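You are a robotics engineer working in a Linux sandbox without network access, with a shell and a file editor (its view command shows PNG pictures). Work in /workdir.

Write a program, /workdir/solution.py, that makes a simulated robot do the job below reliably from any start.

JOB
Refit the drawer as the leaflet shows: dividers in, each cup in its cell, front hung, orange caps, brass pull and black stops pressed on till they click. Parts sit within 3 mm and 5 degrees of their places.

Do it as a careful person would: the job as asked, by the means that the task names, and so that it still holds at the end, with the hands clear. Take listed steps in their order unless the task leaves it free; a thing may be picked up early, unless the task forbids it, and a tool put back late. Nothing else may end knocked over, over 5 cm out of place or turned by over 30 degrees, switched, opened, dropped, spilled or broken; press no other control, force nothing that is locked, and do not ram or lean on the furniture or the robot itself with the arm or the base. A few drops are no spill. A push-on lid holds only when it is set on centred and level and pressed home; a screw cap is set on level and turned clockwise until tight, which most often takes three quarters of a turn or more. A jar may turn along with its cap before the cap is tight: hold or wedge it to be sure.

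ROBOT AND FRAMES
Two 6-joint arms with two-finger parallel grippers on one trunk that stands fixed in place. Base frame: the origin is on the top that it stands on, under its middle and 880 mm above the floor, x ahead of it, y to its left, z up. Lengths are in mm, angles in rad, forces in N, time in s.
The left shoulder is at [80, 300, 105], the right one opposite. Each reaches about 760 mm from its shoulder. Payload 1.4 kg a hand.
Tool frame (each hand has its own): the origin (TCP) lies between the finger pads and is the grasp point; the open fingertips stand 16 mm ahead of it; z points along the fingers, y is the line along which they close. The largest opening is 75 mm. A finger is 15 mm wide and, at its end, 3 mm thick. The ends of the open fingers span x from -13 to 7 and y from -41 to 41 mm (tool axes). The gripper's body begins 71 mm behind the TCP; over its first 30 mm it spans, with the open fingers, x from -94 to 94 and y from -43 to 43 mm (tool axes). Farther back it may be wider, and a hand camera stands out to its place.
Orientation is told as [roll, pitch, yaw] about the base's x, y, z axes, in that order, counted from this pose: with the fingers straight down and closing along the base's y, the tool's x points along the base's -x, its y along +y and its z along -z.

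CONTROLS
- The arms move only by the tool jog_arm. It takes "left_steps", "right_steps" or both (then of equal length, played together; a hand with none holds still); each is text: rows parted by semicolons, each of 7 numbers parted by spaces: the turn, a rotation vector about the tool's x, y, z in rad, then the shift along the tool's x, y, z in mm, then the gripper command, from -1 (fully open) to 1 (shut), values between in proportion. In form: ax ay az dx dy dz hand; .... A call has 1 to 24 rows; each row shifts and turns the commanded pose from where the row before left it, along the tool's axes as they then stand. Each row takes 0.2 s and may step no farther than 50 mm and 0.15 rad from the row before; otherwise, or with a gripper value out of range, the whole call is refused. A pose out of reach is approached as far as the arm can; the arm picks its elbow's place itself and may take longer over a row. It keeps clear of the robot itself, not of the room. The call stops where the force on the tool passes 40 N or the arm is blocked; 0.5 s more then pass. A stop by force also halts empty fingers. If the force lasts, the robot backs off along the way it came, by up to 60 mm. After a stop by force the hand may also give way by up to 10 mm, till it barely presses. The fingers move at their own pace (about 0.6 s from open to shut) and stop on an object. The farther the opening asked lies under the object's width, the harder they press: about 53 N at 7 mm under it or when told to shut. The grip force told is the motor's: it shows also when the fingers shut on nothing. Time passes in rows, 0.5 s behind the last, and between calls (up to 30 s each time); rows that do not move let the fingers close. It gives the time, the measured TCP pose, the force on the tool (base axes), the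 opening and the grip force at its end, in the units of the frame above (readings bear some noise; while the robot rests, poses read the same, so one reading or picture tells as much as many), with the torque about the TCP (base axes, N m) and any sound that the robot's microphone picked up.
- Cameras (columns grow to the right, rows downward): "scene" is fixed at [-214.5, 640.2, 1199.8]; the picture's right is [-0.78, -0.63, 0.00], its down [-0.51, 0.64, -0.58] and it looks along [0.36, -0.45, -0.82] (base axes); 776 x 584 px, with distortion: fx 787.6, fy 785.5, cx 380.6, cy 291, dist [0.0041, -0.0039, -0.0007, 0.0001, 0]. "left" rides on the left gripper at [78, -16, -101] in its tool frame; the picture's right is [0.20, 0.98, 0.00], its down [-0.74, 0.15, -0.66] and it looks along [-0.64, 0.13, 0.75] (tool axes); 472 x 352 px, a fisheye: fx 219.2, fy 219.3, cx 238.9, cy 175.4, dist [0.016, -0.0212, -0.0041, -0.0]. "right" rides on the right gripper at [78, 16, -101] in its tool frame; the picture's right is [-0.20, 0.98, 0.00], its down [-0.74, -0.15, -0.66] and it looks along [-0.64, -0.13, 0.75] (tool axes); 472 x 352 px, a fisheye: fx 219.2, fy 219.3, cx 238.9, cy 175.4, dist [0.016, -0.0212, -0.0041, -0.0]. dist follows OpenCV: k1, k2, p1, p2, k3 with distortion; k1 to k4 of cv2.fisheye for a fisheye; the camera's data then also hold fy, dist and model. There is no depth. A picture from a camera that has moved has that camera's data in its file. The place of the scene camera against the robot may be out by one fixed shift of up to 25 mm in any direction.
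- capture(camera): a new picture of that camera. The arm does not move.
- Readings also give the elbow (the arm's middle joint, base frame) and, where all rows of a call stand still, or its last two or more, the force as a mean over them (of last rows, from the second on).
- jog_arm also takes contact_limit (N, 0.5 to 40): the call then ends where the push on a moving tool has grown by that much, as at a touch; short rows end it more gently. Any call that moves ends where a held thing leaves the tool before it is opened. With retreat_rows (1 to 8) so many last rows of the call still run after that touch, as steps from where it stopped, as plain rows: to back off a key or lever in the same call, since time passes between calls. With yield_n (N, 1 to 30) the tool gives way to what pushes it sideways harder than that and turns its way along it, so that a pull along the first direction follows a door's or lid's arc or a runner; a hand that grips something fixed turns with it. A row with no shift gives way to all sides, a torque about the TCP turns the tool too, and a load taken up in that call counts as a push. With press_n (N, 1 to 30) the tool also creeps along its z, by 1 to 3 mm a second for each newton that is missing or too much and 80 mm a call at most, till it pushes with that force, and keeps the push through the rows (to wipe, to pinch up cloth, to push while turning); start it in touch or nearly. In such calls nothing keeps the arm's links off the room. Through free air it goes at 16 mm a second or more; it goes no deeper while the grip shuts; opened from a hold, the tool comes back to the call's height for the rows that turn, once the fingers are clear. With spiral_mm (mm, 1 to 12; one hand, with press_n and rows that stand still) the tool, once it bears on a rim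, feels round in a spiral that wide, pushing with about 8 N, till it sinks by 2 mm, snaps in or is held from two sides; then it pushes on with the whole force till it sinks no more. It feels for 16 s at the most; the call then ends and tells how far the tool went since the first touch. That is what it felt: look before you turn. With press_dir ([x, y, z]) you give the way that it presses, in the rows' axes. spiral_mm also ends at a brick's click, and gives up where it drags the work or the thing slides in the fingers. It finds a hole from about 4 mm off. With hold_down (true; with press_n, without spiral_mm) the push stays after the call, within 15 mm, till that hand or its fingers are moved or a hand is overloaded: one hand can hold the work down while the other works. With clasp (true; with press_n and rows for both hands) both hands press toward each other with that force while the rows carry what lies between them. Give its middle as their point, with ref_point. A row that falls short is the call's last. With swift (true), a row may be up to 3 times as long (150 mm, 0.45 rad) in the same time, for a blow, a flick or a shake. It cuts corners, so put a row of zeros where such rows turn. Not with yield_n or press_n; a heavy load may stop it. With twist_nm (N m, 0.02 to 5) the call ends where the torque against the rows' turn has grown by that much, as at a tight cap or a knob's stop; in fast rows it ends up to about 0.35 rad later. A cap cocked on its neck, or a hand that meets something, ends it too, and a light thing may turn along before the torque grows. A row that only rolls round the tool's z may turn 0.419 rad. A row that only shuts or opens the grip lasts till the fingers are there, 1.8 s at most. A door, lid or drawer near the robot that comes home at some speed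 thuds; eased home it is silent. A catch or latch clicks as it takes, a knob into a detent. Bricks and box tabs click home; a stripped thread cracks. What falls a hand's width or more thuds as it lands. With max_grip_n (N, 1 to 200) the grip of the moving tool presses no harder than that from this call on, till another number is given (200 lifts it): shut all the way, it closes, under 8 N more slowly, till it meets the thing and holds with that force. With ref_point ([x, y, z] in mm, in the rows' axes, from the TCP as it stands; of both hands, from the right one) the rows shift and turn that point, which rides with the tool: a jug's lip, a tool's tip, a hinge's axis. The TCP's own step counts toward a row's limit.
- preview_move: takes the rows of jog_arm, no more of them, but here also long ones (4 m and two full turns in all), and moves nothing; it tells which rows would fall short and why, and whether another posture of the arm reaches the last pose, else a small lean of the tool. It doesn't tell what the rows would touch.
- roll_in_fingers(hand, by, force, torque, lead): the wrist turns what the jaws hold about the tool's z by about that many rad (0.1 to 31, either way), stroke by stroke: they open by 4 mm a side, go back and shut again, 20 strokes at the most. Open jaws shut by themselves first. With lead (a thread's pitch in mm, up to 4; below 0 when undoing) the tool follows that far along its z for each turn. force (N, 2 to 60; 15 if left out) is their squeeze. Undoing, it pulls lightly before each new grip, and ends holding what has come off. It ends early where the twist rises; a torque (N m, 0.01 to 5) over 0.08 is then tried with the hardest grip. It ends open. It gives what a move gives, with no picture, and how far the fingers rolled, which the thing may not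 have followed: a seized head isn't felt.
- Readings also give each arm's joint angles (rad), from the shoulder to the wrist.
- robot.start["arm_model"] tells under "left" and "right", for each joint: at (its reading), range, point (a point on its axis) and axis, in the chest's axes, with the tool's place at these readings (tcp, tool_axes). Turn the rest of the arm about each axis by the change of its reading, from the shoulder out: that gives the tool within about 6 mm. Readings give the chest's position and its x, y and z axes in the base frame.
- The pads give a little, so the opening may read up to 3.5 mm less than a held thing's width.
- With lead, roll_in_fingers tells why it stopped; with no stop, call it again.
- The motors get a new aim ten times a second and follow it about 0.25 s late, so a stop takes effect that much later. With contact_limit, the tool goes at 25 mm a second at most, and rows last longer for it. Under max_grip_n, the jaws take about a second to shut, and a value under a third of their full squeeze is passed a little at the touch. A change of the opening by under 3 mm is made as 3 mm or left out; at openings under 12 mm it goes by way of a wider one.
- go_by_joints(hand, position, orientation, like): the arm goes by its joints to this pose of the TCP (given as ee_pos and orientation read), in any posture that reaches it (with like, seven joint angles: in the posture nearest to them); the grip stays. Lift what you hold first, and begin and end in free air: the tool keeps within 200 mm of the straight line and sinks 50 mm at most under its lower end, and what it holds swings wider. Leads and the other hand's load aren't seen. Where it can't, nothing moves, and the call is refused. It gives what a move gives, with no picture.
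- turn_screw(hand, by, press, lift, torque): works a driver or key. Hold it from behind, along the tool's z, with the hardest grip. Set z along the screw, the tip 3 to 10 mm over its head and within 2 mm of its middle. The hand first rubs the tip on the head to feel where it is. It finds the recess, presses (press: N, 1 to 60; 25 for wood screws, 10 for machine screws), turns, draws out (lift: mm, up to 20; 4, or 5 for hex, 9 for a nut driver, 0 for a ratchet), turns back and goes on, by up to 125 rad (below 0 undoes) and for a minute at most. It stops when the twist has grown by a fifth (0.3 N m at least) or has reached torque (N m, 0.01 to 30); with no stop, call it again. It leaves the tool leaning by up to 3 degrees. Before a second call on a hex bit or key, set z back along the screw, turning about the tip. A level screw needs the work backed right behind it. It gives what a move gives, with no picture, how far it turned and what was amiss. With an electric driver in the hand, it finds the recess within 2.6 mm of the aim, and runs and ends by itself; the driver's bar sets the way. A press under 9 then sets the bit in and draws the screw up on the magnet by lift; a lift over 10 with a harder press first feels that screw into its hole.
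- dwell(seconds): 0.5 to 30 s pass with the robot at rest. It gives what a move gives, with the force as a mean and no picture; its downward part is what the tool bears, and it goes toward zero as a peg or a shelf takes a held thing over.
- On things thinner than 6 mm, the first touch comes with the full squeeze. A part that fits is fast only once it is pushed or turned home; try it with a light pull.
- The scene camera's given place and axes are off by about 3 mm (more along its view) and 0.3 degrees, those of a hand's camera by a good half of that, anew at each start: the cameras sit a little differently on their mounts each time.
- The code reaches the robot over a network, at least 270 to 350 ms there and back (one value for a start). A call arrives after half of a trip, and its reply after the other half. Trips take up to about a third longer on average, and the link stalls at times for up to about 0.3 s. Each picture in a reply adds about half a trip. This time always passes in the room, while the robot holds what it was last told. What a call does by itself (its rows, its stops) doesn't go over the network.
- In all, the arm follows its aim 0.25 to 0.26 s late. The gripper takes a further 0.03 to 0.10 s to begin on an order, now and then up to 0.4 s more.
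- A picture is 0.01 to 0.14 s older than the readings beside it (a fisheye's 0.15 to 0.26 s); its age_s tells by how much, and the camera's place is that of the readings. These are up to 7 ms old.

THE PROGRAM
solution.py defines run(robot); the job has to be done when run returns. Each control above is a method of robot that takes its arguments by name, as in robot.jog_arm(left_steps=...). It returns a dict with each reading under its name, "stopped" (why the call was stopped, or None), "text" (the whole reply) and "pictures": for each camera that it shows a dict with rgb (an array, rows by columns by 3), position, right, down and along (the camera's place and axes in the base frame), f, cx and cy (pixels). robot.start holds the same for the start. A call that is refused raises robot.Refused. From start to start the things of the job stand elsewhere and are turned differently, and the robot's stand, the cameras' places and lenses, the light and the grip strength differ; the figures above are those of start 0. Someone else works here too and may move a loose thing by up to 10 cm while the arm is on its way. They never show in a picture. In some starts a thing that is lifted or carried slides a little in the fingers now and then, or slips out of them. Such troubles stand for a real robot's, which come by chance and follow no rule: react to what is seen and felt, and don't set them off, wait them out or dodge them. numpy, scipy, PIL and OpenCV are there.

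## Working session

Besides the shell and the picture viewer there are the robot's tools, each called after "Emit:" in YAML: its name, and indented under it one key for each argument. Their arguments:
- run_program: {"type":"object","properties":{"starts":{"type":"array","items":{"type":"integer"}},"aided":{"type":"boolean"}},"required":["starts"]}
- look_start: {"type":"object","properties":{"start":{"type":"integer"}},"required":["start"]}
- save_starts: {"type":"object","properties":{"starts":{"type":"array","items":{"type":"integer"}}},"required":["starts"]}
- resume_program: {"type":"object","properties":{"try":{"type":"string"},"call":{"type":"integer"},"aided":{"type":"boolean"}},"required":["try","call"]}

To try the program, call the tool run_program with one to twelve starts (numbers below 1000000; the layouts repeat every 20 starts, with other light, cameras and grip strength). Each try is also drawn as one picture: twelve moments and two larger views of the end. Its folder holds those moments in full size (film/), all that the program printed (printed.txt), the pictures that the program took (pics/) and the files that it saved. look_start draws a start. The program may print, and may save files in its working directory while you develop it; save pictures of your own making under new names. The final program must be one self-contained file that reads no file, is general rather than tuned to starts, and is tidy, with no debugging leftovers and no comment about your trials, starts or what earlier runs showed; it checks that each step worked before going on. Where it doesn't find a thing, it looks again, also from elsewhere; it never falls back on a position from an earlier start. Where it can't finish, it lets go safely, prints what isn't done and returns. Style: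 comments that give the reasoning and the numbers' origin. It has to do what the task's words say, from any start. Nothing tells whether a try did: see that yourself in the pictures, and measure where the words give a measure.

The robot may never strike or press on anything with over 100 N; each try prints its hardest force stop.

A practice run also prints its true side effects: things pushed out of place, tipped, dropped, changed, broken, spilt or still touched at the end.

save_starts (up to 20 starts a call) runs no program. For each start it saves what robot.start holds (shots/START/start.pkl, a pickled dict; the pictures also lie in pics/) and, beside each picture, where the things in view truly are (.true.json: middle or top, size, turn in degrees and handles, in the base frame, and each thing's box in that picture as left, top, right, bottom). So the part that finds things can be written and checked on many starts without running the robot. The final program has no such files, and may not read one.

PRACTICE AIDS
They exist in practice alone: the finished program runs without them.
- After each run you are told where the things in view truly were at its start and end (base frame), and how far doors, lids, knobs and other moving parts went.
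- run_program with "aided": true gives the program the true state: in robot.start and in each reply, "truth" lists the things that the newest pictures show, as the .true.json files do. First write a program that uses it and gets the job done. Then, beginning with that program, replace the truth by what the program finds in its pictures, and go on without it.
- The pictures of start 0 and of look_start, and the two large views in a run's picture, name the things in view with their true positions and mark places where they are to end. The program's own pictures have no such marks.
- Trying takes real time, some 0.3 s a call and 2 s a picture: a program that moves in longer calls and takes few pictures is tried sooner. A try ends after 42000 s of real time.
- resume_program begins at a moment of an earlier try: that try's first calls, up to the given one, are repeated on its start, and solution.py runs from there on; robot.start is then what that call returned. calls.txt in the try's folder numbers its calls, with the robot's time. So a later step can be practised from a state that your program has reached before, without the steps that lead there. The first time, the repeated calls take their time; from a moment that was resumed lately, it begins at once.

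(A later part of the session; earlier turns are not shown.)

Emit:
run_program:
  starts: [108,109,110,111,113,114,115,116,117,118,119,120]
  aided: true

```text
start 108: the program ran to its end; ended at 1976 s after 1226 calls; force stops 1, the hardest at 40 N; side effects: none; picture: runs/034_start108/film.png
truly, at the start (base frame, mm): long divider middle [330.0, 408.0, 34.0], turned 0.0 degrees; long divider middle [330.0, 371.0, 34.0], turned 0.0 degrees; short divider middle [285.0, 334.0, 34.0], turned 0.0 degrees; short divider middle [285.0, 297.0, 34.0], turned 0.0 degrees; short divider middle [285.0, 260.0, 34.0], turned 0.0 degrees; short divider middle [285.0, 223.0, 34.0], turned 0.0 degrees; sage drawer front panel middle [340.0, -393.0, 62.0], turned 0.0 degrees; red insert cup middle [315.0, -309.0, 42.0], turned -90.0 degrees; blue insert cup middle [315.0, -227.0, 42.0], turned -90.0 degrees; yellow insert cup middle [407.0, -244.0, 42.0], turned -90.0 degrees; white insert cup middle [407.0, -326.0, 42.0], turned -90.0 degrees; brass edge pull middle [183.0, -292.0, 30.0], turned -90.0 degrees; locking cap middle [250.0, -213.0, 24.0], turned -90.0 degrees; rubber stop middle [250.0, -306.0, 23.0], turned -90.0 degrees; locking cap middle [250.0, -259.0, 24.0], turned -90.0 degrees; rubber stop middle [193.0, -213.0, 23.0], turned -90.0 degrees
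truly, at the end (base frame, mm): long divider middle [264.0, 0.0, 48.0], turned -90.0 degrees; long divider middle [331.0, 0.0, 48.0], turned -90.0 degrees; short divider middle [297.0, -30.0, 48.0], turned 0.0 degrees; short divider middle [297.0, 30.0, 48.0], turned 0.0 degrees; short divider middle [297.0, -90.0, 48.0], turned 0.0 degrees; short divider middle [297.0, 90.0, 48.0], turned 0.0 degrees; sage drawer front panel middle [194.0, 0.0, 74.0], turned -90.0 degrees; red insert cup middle [298.0, 59.0, 56.0], turned -90.0 degrees; blue insert cup middle [365.0, 1.0, 56.0], turned -89.0 degrees; yellow insert cup middle [298.0, -59.0, 56.0], turned -91.0 degrees; white insert cup middle [229.0, 1.0, 56.0], turned -90.0 degrees; brass edge pull middle [169.0, 0.0, 112.0], turned -90.0 degrees; locking cap middle [210.0, -126.0, 97.0], turned -1.0 degrees; rubber stop middle [404.0, 120.0, 93.0], turned -61.0 degrees; locking cap middle [210.0, 126.0, 97.0], turned 61.0 degrees; rubber stop middle [404.0, -120.0, 93.0], turned 0.0 degrees
Setback: the right arm cannot reach.
Setback: the left arm stopped: stopped in row 4 (left hand): the force on the tool passed its limit at 40 N (the readings are from after the stop); the commanded pose is now the measured one.
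The drawer is refitted.

start 109: the program ran to its end; ended at 1866 s after 1148 calls; force stops 0; side effects: none; picture: runs/034_start109/film.png
truly, at the start (base frame, mm): long divider middle [330.0, 408.0, 34.0], turned 0.0 degrees; long divider middle [330.0, 371.0, 34.0], turned 0.0 degrees; short divider middle [285.0, 334.0, 34.0], turned 0.0 degrees; short divider middle [285.0, 297.0, 34.0], turned 0.0 degrees; short divider middle [285.0, 260.0, 34.0], turned 0.0 degrees; short divider middle [285.0, 223.0, 34.0], turned 0.0 degrees; sage drawer front panel middle [340.0, -393.0, 62.0], turned 0.0 degrees; red insert cup middle [315.0, -309.0, 42.0], turned -90.0 degrees; blue insert cup middle [315.0, -227.0, 42.0], turned -90.0 degrees; yellow insert cup middle [407.0, -244.0, 42.0], turned -90.0 degrees; white insert cup middle [407.0, -326.0, 42.0], turned -90.0 degrees; brass edge pull middle [183.0, -292.0, 30.0], turned -90.0 degrees; locking cap middle [239.0, -222.0, 24.0], turned 65.0 degrees; rubber stop middle [250.0, -306.0, 23.0], turned -90.0 degrees; locking cap middle [250.0, -259.0, 24.0], turned -90.0 degrees; rubber stop middle [193.0, -213.0, 23.0], turned -90.0 degrees
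truly, at the end (base frame, mm): long divider middle [263.0, 0.0, 48.0], turned -90.0 degrees; long divider middle [331.0, 0.0, 48.0], turned -90.0 degrees; short divider middle [297.0, 90.0, 48.0], turned 0.0 degrees; short divider middle [297.0, -30.0, 48.0], turned 0.0 degrees; short divider middle [297.0, -90.0, 48.0], turned 0.0 degrees; short divider middle [297.0, 30.0, 48.0], turned 0.0 degrees; sage drawer front panel middle [193.0, 0.0, 74.0], turned -90.0 degrees; red insert cup middle [297.0, 59.0, 56.0], turned 90.0 degrees; blue insert cup middle [366.0, -1.0, 56.0], turned -90.0 degrees; yellow insert cup middle [298.0, -61.0, 56.0], turned -90.0 degrees; white insert cup middle [228.0, -1.0, 56.0], turned -90.0 degrees; brass edge pull middle [168.0, 0.0, 112.0], turned -90.0 degrees; locking cap middle [210.0, -126.0, 97.0], turned 94.0 degrees; rubber stop middle [404.0, -120.0, 93.0], turned -30.0 degrees; locking cap middle [210.0, 126.0, 97.0], turned 0.0 degrees; rubber stop middle [404.0, 120.0, 93.0], turned 1.0 degrees
Setback: the red cup is not where it was.
The drawer is refitted.

start 110: the program ran to its end; ended at 1783 s after 1048 calls; force stops 0; side effects: none; picture: runs/034_start110/film.png
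truly, at the start (base frame, mm): long divider middle [330.0, 408.0, 34.0], turned 0.0 degrees; long divider middle [330.0, 371.0, 34.0], turned 0.0 degrees; short divider middle [285.0, 334.0, 34.0], turned 0.0 degrees; short divider middle [285.0, 297.0, 34.0], turned 0.0 degrees; short divider middle [285.0, 260.0, 34.0], turned 0.0 degrees; short divider middle [285.0, 223.0, 34.0], turned 0.0 degrees; sage drawer front panel middle [340.0, -393.0, 62.0], turned 0.0 degrees; red insert cup middle [315.0, -309.0, 42.0], turned -90.0 degrees; blue insert cup middle [315.0, -227.0, 42.0], turned -90.0 degrees; yellow insert cup middle [407.0, -244.0, 42.0], turned -90.0 degrees; white insert cup middle [407.0, -326.0, 42.0], turned -90.0 degrees; brass edge pull middle [183.0, -292.0, 30.0], turned -90.0 degrees; locking cap middle [250.0, -213.0, 24.0], turned -90.0 degrees; rubber stop middle [250.0, -306.0, 23.0], turned -90.0 degrees; locking cap middle [250.0, -259.0, 24.0], turned -90.0 degrees; rubber stop middle [195.0, -199.0, 23.0], turned -26.0 degrees
truly, at the end (base frame, mm): long divider middle [263.0, 0.0, 48.0], turned -90.0 degrees; long divider middle [331.0, 0.0, 48.0], turned -90.0 degrees; short divider middle [297.0, 90.0, 48.0], turned 0.0 degrees; short divider middle [296.0, -30.0, 48.0], turned 0.0 degrees; short divider middle [297.0, -90.0, 48.0], turned 0.0 degrees; short divider middle [297.0, 30.0, 48.0], turned 0.0 degrees; sage drawer front panel middle [193.0, -1.0, 74.0], turned -90.0 degrees; red insert cup middle [296.0, 60.0, 56.0], turned 90.0 degrees; blue insert cup middle [366.0, 0.0, 56.0], turned -89.0 degrees; yellow insert cup middle [296.0, -60.0, 56.0], turned -90.0 degrees; white insert cup middle [228.0, 0.0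, 56.0], turned -90.0 degrees; brass edge pull middle [168.0, -1.0, 112.0], turned -90.0 degrees; locking cap middle [210.0, -126.0, 97.0], turned -31.0 degrees; rubber stop middle [404.0, -120.0, 93.0], turned 0.0 degrees; locking cap middle [210.0, 126.0, 97.0], turned 92.0 degrees; rubber stop middle [404.0, 120.0, 93.0], turned 123.0 degrees
Setback: the red cup is not where it was.
The drawer is refitted.

start 111: the program ran to its end; ended at 1871 s after 1129 calls; force stops 1, the hardest at 43 N; side effects: none; picture: runs/034_start111/film.png
truly, at the start (base frame, mm): long divider middle [330.0, 408.0, 34.0], turned 0.0 degrees; long divider middle [330.0, 371.0, 34.0], turned 0.0 degrees; short divider middle [285.0, 334.0, 34.0], turned 0.0 degrees; short divider middle [285.0, 297.0, 34.0], turned 0.0 degrees; short divider middle [285.0, 260.0, 34.0], turned 0.0 degrees; short divider middle [285.0, 223.0, 34.0], turned 0.0 degrees; sage drawer front panel middle [340.0, -393.0, 62.0], turned 0.0 degrees; red insert cup middle [315.0, -309.0, 42.0], turned -90.0 degrees; blue insert cup middle [315.0, -227.0, 42.0], turned -90.0 degrees; yellow insert cup middle [407.0, -244.0, 42.0], turned -90.0 degrees; white insert cup middle [407.0, -326.0, 42.0], turned -90.0 degrees; brass edge pull middle [183.0, -292.0, 30.0], turned -90.0 degrees; locking cap middle [250.0, -213.0, 24.0], turned -90.0 degrees; rubber stop middle [243.0, -298.0, 23.0], turned -41.0 degrees; locking cap middle [250.0, -259.0, 24.0], turned -90.0 degrees; rubber stop middle [193.0, -213.0, 23.0], turned -90.0 degrees
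truly, at the end (base frame, mm): long divider middle [263.0, 0.0, 48.0], turned -90.0 degrees; long divider middle [331.0, 0.0, 48.0], turned -90.0 degrees; short divider middle [297.0, -30.0, 48.0], turned 0.0 degrees; short divider middle [297.0, 30.0, 48.0], turned 0.0 degrees; short divider middle [297.0, -90.0, 48.0], turned 0.0 degrees; short divider middle [297.0, 90.0, 48.0], turned 0.0 degrees; sage drawer front panel middle [193.0, -1.0, 74.0], turned -90.0 degrees; red insert cup middle [298.0, 59.0, 56.0], turned -90.0 degrees; blue insert cup middle [366.0, -1.0, 56.0], turned -90.0 degrees; yellow insert cup middle [299.0, -60.0, 56.0], turned -90.0 degrees; white insert cup middle [228.0, -2.0, 56.0], turned -90.0 degrees; brass edge pull middle [169.0, -1.0, 112.0], turned -90.0 degrees; locking cap middle [210.0, -126.0, 97.0], turned 1.0 degrees; rubber stop middle [404.0, 120.0, 93.0], turned 23.0 degrees; locking cap middle [210.0, 126.0, 97.0], turned 59.0 degrees; rubber stop middle [404.0, -120.0, 93.0], turned 0.0 degrees
Setback: the white cup is not where it was.
Setback: the left arm stopped: stopped in row 4 (left hand): the force on the tool passed its limit at 43 N (the readings are from after the stop); the commanded pose is now the measured one.
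Setback: the left arm stopped: stopped in row 4 (left hand): the arm was blocked (hand on something outside); the commanded pose is now the measured one.
Setback: the left arm stopped: stopped in row 4 (left hand): the arm was blocked (hand on something outside); the commanded pose is now the measured one.
The drawer is refitted.

start 113: the program ran to its end; ended at 2190 s after 1295 calls; force stops 0; side effects: none; picture: runs/034_start113/film.png
truly, at the start (base frame, mm): long divider middle [330.0, 408.0, 34.0], turned 0.0 degrees; long divider middle [330.0, 371.0, 34.0], turned 0.0 degrees; short divider middle [285.0, 334.0, 34.0], turned 0.0 degrees; short divider middle [285.0, 297.0, 34.0], turned 0.0 degrees; short divider middle [285.0, 260.0, 34.0], turned 0.0 degrees; short divider middle [285.0, 223.0, 34.0], turned 0.0 degrees; sage drawer front panel middle [340.0, -393.0, 62.0], turned 0.0 degrees; red insert cup middle [315.0, -309.0, 42.0], turned -90.0 degrees; blue insert cup middle [315.0, -227.0, 42.0], turned -90.0 degrees; yellow insert cup middle [407.0, -244.0, 42.0], turned -90.0 degrees; white insert cup middle [407.0, -326.0, 42.0], turned -90.0 degrees; brass edge pull middle [183.0, -292.0, 30.0], turned -90.0 degrees; locking cap middle [250.0, -213.0, 24.0], turned -90.0 degrees; rubber stop middle [250.0, -306.0, 23.0], turned -90.0 degrees; locking cap middle [232.0, -271.0, 24.0], turned 127.0 degrees; rubber stop middle [193.0, -213.0, 23.0], turned -90.0 degrees
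truly, at the end (base frame, mm): long divider middle [263.0, 1.0, 48.0], turned -90.0 degrees; long divider middle [331.0, 0.0, 48.0], turned -90.0 degrees; short divider middle [297.0, 30.0, 48.0], turned 0.0 degrees; short divider middle [296.0, -29.0, 48.0], turned 0.0 degrees; short divider middle [296.0, -89.0, 48.0], turned 0.0 degrees; short divider middle [297.0, 91.0, 48.0], turned 0.0 degrees; sage drawer front panel middle [193.0, 0.0, 74.0], turned -90.0 degrees; red insert cup middle [297.0, 60.0, 56.0], turned -89.0 degrees; blue insert cup middle [366.0, 0.0, 56.0], turned -90.0 degrees; yellow insert cup middle [297.0, -59.0, 56.0], turned -88.0 degrees; white insert cup middle [230.0, 0.0, 56.0], turned -91.0 degrees; brass edge pull middle [169.0, 0.0, 112.0], turned -91.0 degrees; locking cap middle [210.0, -125.0, 97.0], turned 0.0 degrees; rubber stop middle [404.0, -120.0, 93.0], turned -1.0 degrees; locking cap middle [210.0, 127.0, 97.0], turned -85.0 degrees; rubber stop middle [404.0, 120.0, 93.0], turned 29.0 degrees
Setback: the long divider does not go in.
Setback: the white cup is not where it was.
The drawer is refitted.

start 114: the program ran to its end; ended at 1825 s after 1092 calls; force stops 0; side effects: none; picture: runs/034_start114/film.png
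truly, at the start (base frame, mm): long divider middle [330.0, 408.0, 34.0], turned 0.0 degrees; long divider middle [330.0, 371.0, 34.0], turned 0.0 degrees; short divider middle [285.0, 334.0, 34.0], turned 0.0 degrees; short divider middle [285.0, 297.0, 34.0], turned 0.0 degrees; short divider middle [285.0, 260.0, 34.0], turned 0.0 degrees; short divider middle [285.0, 223.0, 34.0], turned 0.0 degrees; sage drawer front panel middle [340.0, -393.0, 62.0], turned 0.0 degrees; red insert cup middle [315.0, -309.0, 42.0], turned -90.0 degrees; blue insert cup middle [315.0, -227.0, 42.0], turned -90.0 degrees; yellow insert cup middle [407.0, -244.0, 42.0], turned -90.0 degrees; white insert cup middle [407.0, -326.0, 42.0], turned -90.0 degrees; brass edge pull middle [183.0, -292.0, 30.0], turned -90.0 degrees; locking cap middle [250.0, -213.0, 24.0], turned -90.0 degrees; rubber stop middle [250.0, -306.0, 23.0], turned -90.0 degrees; locking cap middle [250.0, -259.0, 24.0], turned -90.0 degrees; rubber stop middle [193.0, -213.0, 23.0], turned -90.0 degrees
truly, at the end (base frame, mm): long divider middle [263.0, 0.0, 48.0], turned -90.0 degrees; long divider middle [331.0, 0.0, 48.0], turned -90.0 degrees; short divider middle [297.0, 30.0, 48.0], turned 0.0 degrees; short divider middle [298.0, -90.0, 48.0], turned 0.0 degrees; short divider middle [297.0, -30.0, 48.0], turned 0.0 degrees; short divider middle [297.0, 90.0, 48.0], turned 0.0 degrees; sage drawer front panel middle [194.0, 1.0, 74.0], turned -90.0 degrees; red insert cup middle [298.0, 60.0, 56.0], turned -90.0 degrees; blue insert cup middle [366.0, 0.0, 56.0], turned -89.0 degrees; yellow insert cup middle [297.0, -60.0, 56.0], turned -90.0 degrees; white insert cup middle [229.0, 1.0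, 56.0], turned -90.0 degrees; brass edge pull middle [169.0, 1.0, 112.0], turned -90.0 degrees; locking cap middle [210.0, -126.0, 97.0], turned -1.0 degrees; rubber stop middle [404.0, 120.0, 93.0], turned 0.0 degrees; locking cap middle [210.0, 126.0, 97.0], turned 91.0 degrees; rubber stop middle [404.0, -120.0, 93.0], turned -1.0 degrees
Setback: the blue cup is not where it was.
The drawer is refitted.

start 115: the program ran to its end; ended at 1437 s after 886 calls; force stops 0; side effects: none; picture: runs/034_start115/film.png
truly, at the start (base frame, mm): long divider middle [330.0, 408.0, 34.0], turned 0.0 degrees; long divider middle [330.0, 371.0, 34.0], turned 0.0 degrees; short divider middle [285.0, 334.0, 34.0], turned 0.0 degrees; short divider middle [285.0, 297.0, 34.0], turned 0.0 degrees; short divider middle [285.0, 260.0, 34.0], turned 0.0 degrees; short divider middle [285.0, 223.0, 34.0], turned 0.0 degrees; sage drawer front panel middle [340.0, -393.0, 62.0], turned 0.0 degrees; red insert cup middle [315.0, -309.0, 42.0], turned -90.0 degrees; blue insert cup middle [328.0, -224.0, 42.0], turned 12.0 degrees; yellow insert cup middle [407.0, -244.0, 42.0], turned -90.0 degrees; white insert cup middle [407.0, -326.0, 42.0], turned -90.0 degrees; brass edge pull middle [183.0, -292.0, 30.0], turned -90.0 degrees; locking cap middle [250.0, -213.0, 24.0], turned -90.0 degrees; rubber stop middle [250.0, -306.0, 23.0], turned -90.0 degrees; locking cap middle [250.0, -259.0, 24.0], turned -90.0 degrees; rubber stop middle [193.0, -213.0, 23.0], turned -90.0 degrees
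truly, at the end (base frame, mm): long divider middle [263.0, 0.0, 48.0], turned -90.0 degrees; long divider middle [331.0, 0.0, 48.0], turned -90.0 degrees; short divider middle [297.0, 30.0, 48.0], turned 0.0 degrees; short divider middle [297.0, -30.0, 48.0], turned 0.0 degrees; short divider middle [297.0, -90.0, 48.0], turned 0.0 degrees; short divider middle [297.0, 90.0, 48.0], turned 0.0 degrees; sage drawer front panel middle [193.0, -1.0, 74.0], turned -90.0 degrees; red insert cup middle [296.0, 61.0, 56.0], turned -89.0 degrees; blue insert cup middle [367.0, -1.0, 56.0], turned 90.0 degrees; yellow insert cup middle [297.0, -59.0, 56.0], turned -90.0 degrees; white insert cup middle [228.0, 0.0, 56.0], turned -90.0 degrees; brass edge pull middle [169.0, -1.0, 113.0], turned -90.0 degrees; locking cap middle [210.0, 126.0, 97.0], turned 121.0 degrees; rubber stop middle [250.0, -306.0, 23.0], turned -90.0 degrees; locking cap middle [210.0, -126.0, 97.0], turned -60.0 degrees; maple drawer carcass middle [297.0, 0.0, 62.0], turned -90.0 degrees
Setback: the right arm stopped: no reach.
Setback: the right arm stopped: no reach.
Setback: the right arm stopped: no reach.
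Setback: the right arm stopped: no reach.
Setback: the right arm stopped: no reach.
Setback: the right arm stopped: no reach.
Setback: the right arm stopped: no reach.
Setback: the right arm stopped: no reach.
Setback: the right arm stopped: no reach.
Setback: the right arm stopped: no reach.
Setback: the right arm stopped: no reach.
Setback: the right arm stopped: no reach.
step 14 <run_path>.Setback: one step failed 12 times

start 116: the program ran to its end; ended at 2052 s after 1197 calls; force stops 0; side effects: none; picture: runs/034_start116/film.png
truly, at the start (base frame, mm): long divider middle [330.0, 408.0, 34.0], turned 0.0 degrees; long divider middle [330.0, 371.0, 34.0], turned 0.0 degrees; short divider middle [285.0, 334.0, 34.0], turned 0.0 degrees; short divider middle [285.0, 297.0, 34.0], turned 0.0 degrees; short divider middle [285.0, 260.0, 34.0], turned 0.0 degrees; short divider middle [285.0, 223.0, 34.0], turned 0.0 degrees; sage drawer front panel middle [340.0, -393.0, 62.0], turned 0.0 degrees; red insert cup middle [315.0, -309.0, 42.0], turned -90.0 degrees; blue insert cup middle [315.0, -227.0, 42.0], turned -90.0 degrees; yellow insert cup middle [407.0, -244.0, 42.0], turned -90.0 degrees; white insert cup middle [407.0, -326.0, 42.0], turned -90.0 degrees; brass edge pull middle [183.0, -292.0, 30.0], turned -90.0 degrees; locking cap middle [250.0, -213.0, 24.0], turned -90.0 degrees; rubber stop middle [250.0, -306.0, 23.0], turned -90.0 degrees; locking cap middle [250.0, -259.0, 24.0], turned -90.0 degrees; rubber stop middle [193.0, -213.0, 23.0], turned -90.0 degrees
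truly, at the end (base frame, mm): long divider middle [263.0, 0.0, 48.0], turned -90.0 degrees; long divider middle [331.0, 0.0, 48.0], turned -90.0 degrees; short divider middle [296.0, 90.0, 48.0], turned 0.0 degrees; short divider middle [296.0, -30.0, 48.0], turned 0.0 degrees; short divider middle [296.0, -90.0, 48.0], turned 0.0 degrees; short divider middle [296.0, 30.0, 48.0], turned 0.0 degrees; sage drawer front panel middle [193.0, 0.0, 74.0], turned -90.0 degrees; red insert cup middle [297.0, 59.0, 56.0], turned -90.0 degrees; blue insert cup middle [365.0, -1.0, 56.0], turned -90.0 degrees; yellow insert cup middle [298.0, -59.0, 56.0], turned -90.0 degrees; white insert cup middle [229.0, 0.0, 56.0], turned -90.0 degrees; brass edge pull middle [168.0, 0.0, 112.0], turned -90.0 degrees; locking cap middle [210.0, 126.0, 97.0], turned 60.0 degrees; rubber stop middle [404.0, 120.0, 93.0], turned -61.0 degrees; locking cap middle [210.0, -126.0, 97.0], turned -60.0 degrees; rubber stop middle [404.0, -120.0, 93.0], turned -1.0 degrees
The drawer is refitted.

start 117: the program ran to its end; ended at 1954 s after 1163 calls; force stops 0; side effects: none; picture: runs/034_start117/film.png
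truly, at the start (base frame, mm): long divider middle [330.0, 408.0, 34.0], turned 0.0 degrees; long divider middle [330.0, 371.0, 34.0], turned 0.0 degrees; short divider middle [285.0, 334.0, 34.0], turned 0.0 degrees; short divider middle [285.0, 297.0, 34.0], turned 0.0 degrees; short divider middle [285.0, 260.0, 34.0], turned 0.0 degrees; short divider middle [285.0, 223.0, 34.0], turned 0.0 degrees; sage drawer front panel middle [340.0, -393.0, 62.0], turned 0.0 degrees; red insert cup middle [315.0, -309.0, 42.0], turned -90.0 degrees; blue insert cup middle [315.0, -227.0, 42.0], turned -90.0 degrees; yellow insert cup middle [407.0, -244.0, 42.0], turned -90.0 degrees; white insert cup middle [407.0, -326.0, 42.0], turned -90.0 degrees; brass edge pull middle [183.0, -292.0, 30.0], turned -90.0 degrees; locking cap middle [250.0, -213.0, 24.0], turned -90.0 degrees; rubber stop middle [250.0, -306.0, 23.0], turned -90.0 degrees; locking cap middle [250.0, -259.0, 24.0], turned -90.0 degrees; rubber stop middle [193.0, -213.0, 23.0], turned -90.0 degrees
truly, at the end (base frame, mm): long divider middle [263.0, 0.0, 48.0], turned -90.0 degrees; long divider middle [331.0, 0.0, 48.0], turned -90.0 degrees; short divider middle [297.0, 90.0, 48.0], turned 0.0 degrees; short divider middle [297.0, -31.0, 48.0], turned 0.0 degrees; short divider middle [297.0, -90.0, 48.0], turned 0.0 degrees; short divider middle [297.0, 29.0, 48.0], turned 0.0 degrees; sage drawer front panel middle [193.0, -1.0, 74.0], turned -90.0 degrees; red insert cup middle [297.0, 61.0, 56.0], turned -89.0 degrees; blue insert cup middle [366.0, 0.0, 56.0], turned -90.0 degrees; yellow insert cup middle [298.0, -60.0, 56.0], turned -90.0 degrees; white insert cup middle [229.0, -1.0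, 56.0], turned -89.0 degrees; brass edge pull middle [169.0, -1.0, 112.0], turned -89.0 degrees; locking cap middle [210.0, -126.0, 97.0], turned -2.0 degrees; rubber stop middle [404.0, -120.0, 93.0], turned -30.0 degrees; locking cap middle [210.0, 126.0, 97.0], turned -61.0 degrees; rubber stop middle [404.0, 120.0, 93.0], turned -1.0 degrees
Setback: the white cup is not where it was.
Setback: the orange cap does not go in.
The drawer is refitted.

start 118: the program ran to its end; ended at 2774 s after 1536 calls; force stops 2, the hardest at 43 N; side effects: none; picture: runs/034_start118/film.png
truly, at the start (base frame, mm): long divider middle [330.0, 408.0, 34.0], turned 0.0 degrees; long divider middle [330.0, 371.0, 34.0], turned 0.0 degrees; short divider middle [285.0, 334.0, 34.0], turned 0.0 degrees; short divider middle [285.0, 297.0, 34.0], turned 0.0 degrees; short divider middle [285.0, 260.0, 34.0], turned 0.0 degrees; short divider middle [285.0, 223.0, 34.0], turned 0.0 degrees; sage drawer front panel middle [340.0, -393.0, 62.0], turned 0.0 degrees; red insert cup middle [315.0, -309.0, 42.0], turned -90.0 degrees; blue insert cup middle [315.0, -227.0, 42.0], turned -90.0 degrees; yellow insert cup middle [407.0, -244.0, 42.0], turned -90.0 degrees; white insert cup middle [407.0, -326.0, 42.0], turned -90.0 degrees; brass edge pull middle [183.0, -292.0, 30.0], turned -90.0 degrees; locking cap middle [250.0, -213.0, 24.0], turned -90.0 degrees; rubber stop middle [255.0, -324.0, 23.0], turned 93.0 degrees; locking cap middle [250.0, -259.0, 24.0], turned -90.0 degrees; rubber stop middle [193.0, -213.0, 23.0], turned -90.0 degrees
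truly, at the end (base frame, mm): long divider middle [264.0, 0.0, 48.0], turned -90.0 degrees; long divider middle [332.0, 0.0, 48.0], turned -90.0 degrees; short divider middle [297.0, -90.0, 48.0], turned 0.0 degrees; short divider middle [298.0, 30.0, 48.0], turned 0.0 degrees; short divider middle [297.0, -30.0, 48.0], turned 0.0 degrees; short divider middle [297.0, 90.0, 48.0], turned 0.0 degrees; sage drawer front panel middle [194.0, 0.0, 74.0], turned -90.0 degrees; red insert cup middle [298.0, 60.0, 56.0], turned 90.0 degrees; blue insert cup middle [367.0, -1.0, 56.0], turned -90.0 degrees; yellow insert cup middle [298.0, -60.0, 56.0], turned -90.0 degrees; white insert cup middle [231.0, 0.0, 56.0], turned -90.0 degrees; brass edge pull middle [169.0, 0.0, 112.0], turned -89.0 degrees; locking cap middle [210.0, 126.0, 97.0], turned 123.0 degrees; rubber stop middle [404.0, -120.0, 93.0], turned -148.0 degrees; locking cap middle [210.0, -126.0, 97.0], turned -61.0 degrees; rubber stop middle [404.0, 120.0, 93.0], turned -1.0 degrees
Setback: the red cup is not where it was.
Setback: the white cup does not go in.
Setback: the white cup does not go in.
Setback: the left arm stopped: stopped in row 3 (left hand): the force on the tool passed its limit at 43 N (the readings are from after the stop); the commanded pose is now the measured one.
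Setback: the left arm stopped: stopped in row 3 (left hand): the force on the tool passed its limit at 42 N (the readings are from after the stop); the commanded pose is now the measured one.
The drawer is refitted.

start 119: the program ran to its end; ended at 2002 s after 1190 calls; force stops 0; side effects: none; picture: runs/034_start119/film.png
truly, at the start (base frame, mm): long divider middle [330.0, 408.0, 34.0], turned 0.0 degrees; long divider middle [330.0, 371.0, 34.0], turned 0.0 degrees; short divider middle [285.0, 334.0, 34.0], turned 0.0 degrees; short divider middle [285.0, 297.0, 34.0], turned 0.0 degrees; short divider middle [285.0, 260.0, 34.0], turned 0.0 degrees; short divider middle [285.0, 223.0, 34.0], turned 0.0 degrees; sage drawer front panel middle [340.0, -393.0, 62.0], turned 0.0 degrees; red insert cup middle [315.0, -309.0, 42.0], turned -90.0 degrees; blue insert cup middle [316.0, -213.0, 42.0], turned -128.0 degrees; yellow insert cup middle [407.0, -244.0, 42.0], turned -90.0 degrees; white insert cup middle [407.0, -326.0, 42.0], turned -90.0 degrees; brass edge pull middle [183.0, -292.0, 30.0], turned -90.0 degrees; locking cap middle [250.0, -213.0, 24.0], turned -90.0 degrees; rubber stop middle [233.0, -321.0, 23.0], turned -107.0 degrees; locking cap middle [250.0, -259.0, 24.0], turned -90.0 degrees; rubber stop middle [193.0, -213.0, 23.0], turned -90.0 degrees
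truly, at the end (base frame, mm): long divider middle [264.0, 0.0, 48.0], turned -90.0 degrees; long divider middle [331.0, 0.0, 48.0], turned -90.0 degrees; short divider middle [297.0, -30.0, 48.0], turned 0.0 degrees; short divider middle [297.0, 30.0, 48.0], turned 0.0 degrees; short divider middle [297.0, -90.0, 48.0], turned 0.0 degrees; short divider middle [297.0, 90.0, 48.0], turned 0.0 degrees; sage drawer front panel middle [193.0, 1.0, 74.0], turned -90.0 degrees; red insert cup middle [298.0, 59.0, 56.0], turned -90.0 degrees; blue insert cup middle [366.0, 0.0, 56.0], turned -91.0 degrees; yellow insert cup middle [298.0, -59.0, 56.0], turned -90.0 degrees; white insert cup middle [229.0, -1.0, 56.0], turned -90.0 degrees; brass edge pull middle [168.0, 1.0, 112.0], turned -90.0 degrees; locking cap middle [210.0, -126.0, 97.0], turned 0.0 degrees; rubber stop middle [404.0, 120.0, 93.0], turned -18.0 degrees; locking cap middle [210.0, 126.0, 97.0], turned 60.0 degrees; rubber stop middle [404.0, -120.0, 93.0], turned -30.0 degrees
Setback: the right arm cannot reach.
The drawer is refitted.

start 120: the program ran to its end; ended at 1801 s after 1131 calls; force stops 0; side effects: none; picture: runs/034_start120/film.png
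truly, at the start (base frame, mm): long divider middle [330.0, 408.0, 34.0], turned 0.0 degrees; long divider middle [330.0, 371.0, 34.0], turned 0.0 degrees; short divider middle [285.0, 334.0, 34.0], turned 0.0 degrees; short divider middle [285.0, 297.0, 34.0], turned 0.0 degrees; short divider middle [285.0, 260.0, 34.0], turned 0.0 degrees; short divider middle [285.0, 223.0, 34.0], turned 0.0 degrees; sage drawer front panel middle [340.0, -393.0, 62.0], turned 0.0 degrees; red insert cup middle [315.0, -309.0, 42.0], turned -90.0 degrees; blue insert cup middle [315.0, -227.0, 42.0], turned -90.0 degrees; yellow insert cup middle [407.0, -244.0, 42.0], turned -90.0 degrees; white insert cup middle [407.0, -326.0, 42.0], turned -90.0 degrees; brass edge pull middle [183.0, -292.0, 30.0], turned -90.0 degrees; locking cap middle [250.0, -213.0, 24.0], turned -90.0 degrees; rubber stop middle [250.0, -306.0, 23.0], turned -90.0 degrees; locking cap middle [250.0, -259.0, 24.0], turned -90.0 degrees; drawer work board middle [385.0, 0.0, 31.0], turned -90.0 degrees
truly, at the end (base frame, mm): long divider middle [263.0, 0.0, 48.0], turned -90.0 degrees; long divider middle [331.0, 0.0, 48.0], turned -90.0 degrees; short divider middle [296.0, 90.0, 48.0], turned 0.0 degrees; short divider middle [296.0, 30.0, 48.0], turned 0.0 degrees; short divider middle [296.0, -30.0, 48.0], turned 0.0 degrees; short divider middle [297.0, -90.0, 48.0], turned 0.0 degrees; sage drawer front panel middle [193.0, 0.0, 74.0], turned -90.0 degrees; red insert cup middle [297.0, 60.0, 56.0], turned -90.0 degrees; blue insert cup middle [366.0, 0.0, 56.0], turned -90.0 degrees; yellow insert cup middle [298.0, -61.0, 56.0], turned -90.0 degrees; white insert cup middle [230.0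, 0.0, 56.0], turned -90.0 degrees; brass edge pull middle [168.0, 0.0, 112.0], turned -90.0 degrees; locking cap middle [210.0, 126.0, 97.0], turned 118.0 degrees; rubber stop middle [404.0, 120.0, 93.0], turned -31.0 degrees; locking cap middle [210.0, -126.0, 97.0], turned -60.0 degrees; rubber stop middle [404.0, -120.0, 93.0], turned 0.0 degrees
The drawer is refitted.
```

```bash
cd /workdir; n=$(grep -n "SETBACK" runs/034_start115/out.txt | head -1 | cut -d: -f1); sed -n "$((n-22)),$((n+10))p" runs/034_start115/out.txt | cut -c1-420
```

```text
[854 1384s]  route r to [169.2  -1.5 153.1] [-0.  -8.7 90. ] ok
[856 1388s]  look r [0.58] 1 innov [-0.16 -0.85  0.   -4.87  0.52 -0.19]
[856 1388s]  measure brass pull 1 fit 0.57 moved [ 0.03  0.5  -0.08 18.67  0.59 -5.28] at [164.4   0.4 135.4] [ 0.6  0.3 -0.4]
[857 1390s]  opening l 0 -> 0.0
[858 1390s]  route l to [347.3  10.1 120.8] [   0.   -34.5 -117. ] ok
[861 1399s]  look l [0.43] 1 innov [-0.45 -1.01 -0.64 -2.53  3.89 -2.61]
[861 1399s]  ALIGN
[863 1402s]   look l [0.43] 1 innov [ 0.12 -0.42  0.13 -0.68 -1.09 -0.82]
[864 1402s]   look r [0.58] 1 innov [ 1.21  0.1  -0.8   0.9   1.41  2.76]
[864 1402s]   measure brass pull 2 fit 0.57 moved [ 0.11 -0.    0.04  7.69 -2.49 -4.01] at [166.6   0.6 116.2] [ 0.2 -0.  -0.2]
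[866 1406s]   look l [0.42] 1 innov [ 0.23 -0.58  0.2  -0.65 -1.06 -1.13]
[867 1406s]   look r [0.58] 1 innov [ 0.4  -0.37  0.02 -0.92  0.03 -0.16]
[867 1406s]   measure brass pull 2 fit 0.54 moved [ 0.04 -0.32  0.46 -4.67 -4.43 -2.11] at [169.2  -0.3 121. ] [ 0.1 -0.1  0.2]
[868 1412s]   follow r push 0 err [ 0 -2  4 -3  0 -2] xyz [ 0.  -0.3 -0.5  0.3 -0.3  2.3] z 105.5 Fz 1
[869 1412s]   look l [0.43] 1 innov [ 0.27 -0.49  0.1  -0.95 -0.81 -0.87]
[870 1412s]   look r [0.59] 1 innov [-0.04 -0.4   0.3   0.25 -0.27 -0.42]
[870 1412s]   measure brass pull 2 fit 0.56 moved [ 0.15  0.31 -0.43  2.46 -4.23 -2.05] at [169.4  -0.4 105.3] [ 0.2 -0.3 -0. ]
[871 1415s]   follow r push 8 err [  1  -3  10 -12   2   1] xyz [ 0.1  0.5 -1.5  4.3 -3.4  0.1] z 104.5 Fz 4
[871 1415s]  SINK True offset [0.12 0.57 0.55] [0.32 0.63 0.46 0.77]
[871 1415s]  RELEASE
[873 1418s]   opening r 49.4 -> 49.9
[874 1420s]      <jog_arm> None right hand out of reach, approached as far as the arm can: row 6 (row 6: the arm would meet the other arm; short by 3.0 mm and 0.0 rad)
[874 1420s] SETBACK the right arm stopped: no reach
[876 1424s]    <jog_arm> None right hand out of reach, approached as far as the arm can: row 3 (row 3: the arm would meet the other arm; short by 4.0 mm and 0.0 rad)
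[876 1424s] SETBACK the right arm stopped: no reach
[877 1425s]    <jog_arm> None right hand out of reach, approached as far as the arm can: row 1 (row 1: the arm would meet the other arm; short by 3.0 mm and 0.017 rad)
[877 1425s] SETBACK the right arm stopped: no reach
[878 1426s]    <jog_arm> None right hand out of reach, approached as far as the arm can: row 2 (row 2: the arm would meet the other arm; short by 4.0 mm and 0.0 rad)
[878 1426s] SETBACK the right arm stopped: no reach
[879 1428s]    <jog_arm> None right hand out of reach, approached as far as the arm can: row 2 (row 2: the arm would meet the other arm; short by 4.0 mm and 0.0 rad)
[879 1428s] SETBACK the right arm stopped: no reach
[880 1429s]    <jog_arm> None right hand out of reach, approached as far as the arm can: row 3 (row 3: the arm would meet the other arm; short by 4.0 mm and 0.0 rad)
[880 1429s] SETBACK the right arm stopped: no reach
```

```bash
cd /workdir && for s in 108 119; do n=$(grep -n "SETBACK.*cannot reach" runs/034_start$s/out.txt | head -1 | cut -d: -f1); sed -n "$((n-7)),$((n+5))p" runs/034_start$s/out.txt | cut -c1-200; echo; done
```

```text
[484 929s]  SINK False offset [-7.09  2.1  24.15] [24.58 24.9  23.4  23.73]
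[486 933s]  ALIGN
[488 936s]   look l [0.39] 1 innov [-1.27  0.29 -0.24 -0.08  1.93 -4.44]
[489 936s]   look r [0.49] 1 innov [-0.31 -0.23 -0.47 -0.8   0.1   1.13]
[489 936s]   measure white cup 2 fit 0.22 moved [-4.81  0.91 -4.8  -0.11 25.21  3.34] at [223.8   1.6  86.4] [0.1 1.4 0.3]
[489 936s]   search white cup 2 fit 0.22 moved [-0.54 -0.    1.09  0.12 -6.52  0.99] at [223.3   1.5  87.5] [0.1 1.  0.3]
[489 936s]   search white cup 2 fit 0.37 moved [  23.49   -1.06    7.51    2.18 -371.2     3.36] at [247.3   0.5  94. ] [  0.1 -19.9   0.5]
[489 936s] SETBACK the right arm cannot reach
[490 936s] route l to [296.8 300.1 158.6] [-0.3 -5.8  0.3] ok
[492 941s] grip right white cup pick [223.6   0.2 148.1] [ -0.4 -19.4   0.3] w 52 place [92.4 51.8 58.9] [-0.5  0.5  0.2] RELAY
[492 941s] SET_DOWN
[493 941s]  route r to [ 92.4  51.8 132.9] [-0.5  0.5  0.2] ok
[497 961s]  look r [0.35] 1 innov [ 1.13  0.56  0.66  2.29  0.25 -2.65]

[466 918s]  SINK False offset [-4.24 -0.08 28.81] [28.77 29.48 28.14 28.85]
[468 921s]  ALIGN
[470 924s]   look l [0.45] 1 innov [-0.35 -0.18 -0.11  0.01 -1.01 -2.01]
[471 924s]   look r [0.56] 1 innov [ 0.04  0.11 -0.23 -0.07 -1.5   0.47]
[471 924s]   measure white cup 2 fit 0.26 moved [-3.7   1.6  -5.68  0.53 61.76 -1.01] at [224.    1.2  85.7] [-0.1  3.4 -0.1]
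[471 924s]   search white cup 2 fit 0.25 moved [-0.03 -0.03 -0.33  0.54  3.64 -0.27] at [224.    1.2  85.3] [-0.1  3.6 -0.1]
[471 924s]   search white cup 2 fit 0.48 moved [  18.12   -0.76    5.62   -0.52 -302.63    0.06] at [242.2   0.4  91.3] [ -0.1 -13.9  -0.1]
[471 924s] SETBACK the right arm cannot reach
[472 924s] route l to [299.6 299.7 159.1] [-0.3 -6.1 -0.3] ok
[474 930s] grip right white cup pick [225.2  -0.2 146. ] [-0.  -8.2 -0.2] w 52 place [ 86.2 -68.6  57.2] [ 0.1  5.7 16. ] RELAY
[474 930s] SET_DOWN
[475 930s]  route r to [ 86.2 -68.6 131.2] [ 0.1  5.7 16. ] ok
[478 948s]  look r [0.43] 1 innov [ 0.56  0.73  0.75  2.69  0.82 -4.32]
```

```bash
cd /workdir; ls; wc -l src/*.py; cat mk.py
```

```text
dev
layouts.txt
mk.py
pics
runs
shots
solution.py
src
src_bak1
src_bak2
src_bak3
src_bak4
src_bak5
src_bak6
src_bak7
src_bak8
src_bak9
start0
v
   196 src/a_geometry.py
   316 src/b_kit.py
   215 src/c_vision.py
   396 src/d_arm.py
   351 src/e_bench.py
   440 src/f_skills.py
   131 src/g_job.py
  2045 total
# mk.py final | mk.py dev STEPS [resume_run step] [-v] [-xFILE]
import sys,glob,pickle,zlib,base64
a=[x for x in sys.argv[1:] if not x.startswith('-')]
src=''.join(open(f).read() for f in sorted(glob.glob('src/*.py')))
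if a[0]=='dev':
    res=''
    if len(a)>2:
        st=pickle.load(open(glob.glob('runs/%s*/log.pkl'%a[2])[0],'rb'))['states'][int(a[3])]; print('resume at call',pickle.loads(st)['n']); res=base64.b64encode(zlib.compress(st)).decode()
    src+=open('dev/wrap.py').read()+'\nSTEPS=%s\nVERBOSE=%s\nRESUME=%r\n'%(a[1],'-v' in sys.argv,res)
    for x in sys.argv:
        if x.startswith('-x'): src+=open(x[2:]).read()
compile(src,'s','exec'); open('solution.py','w').write(src)
```

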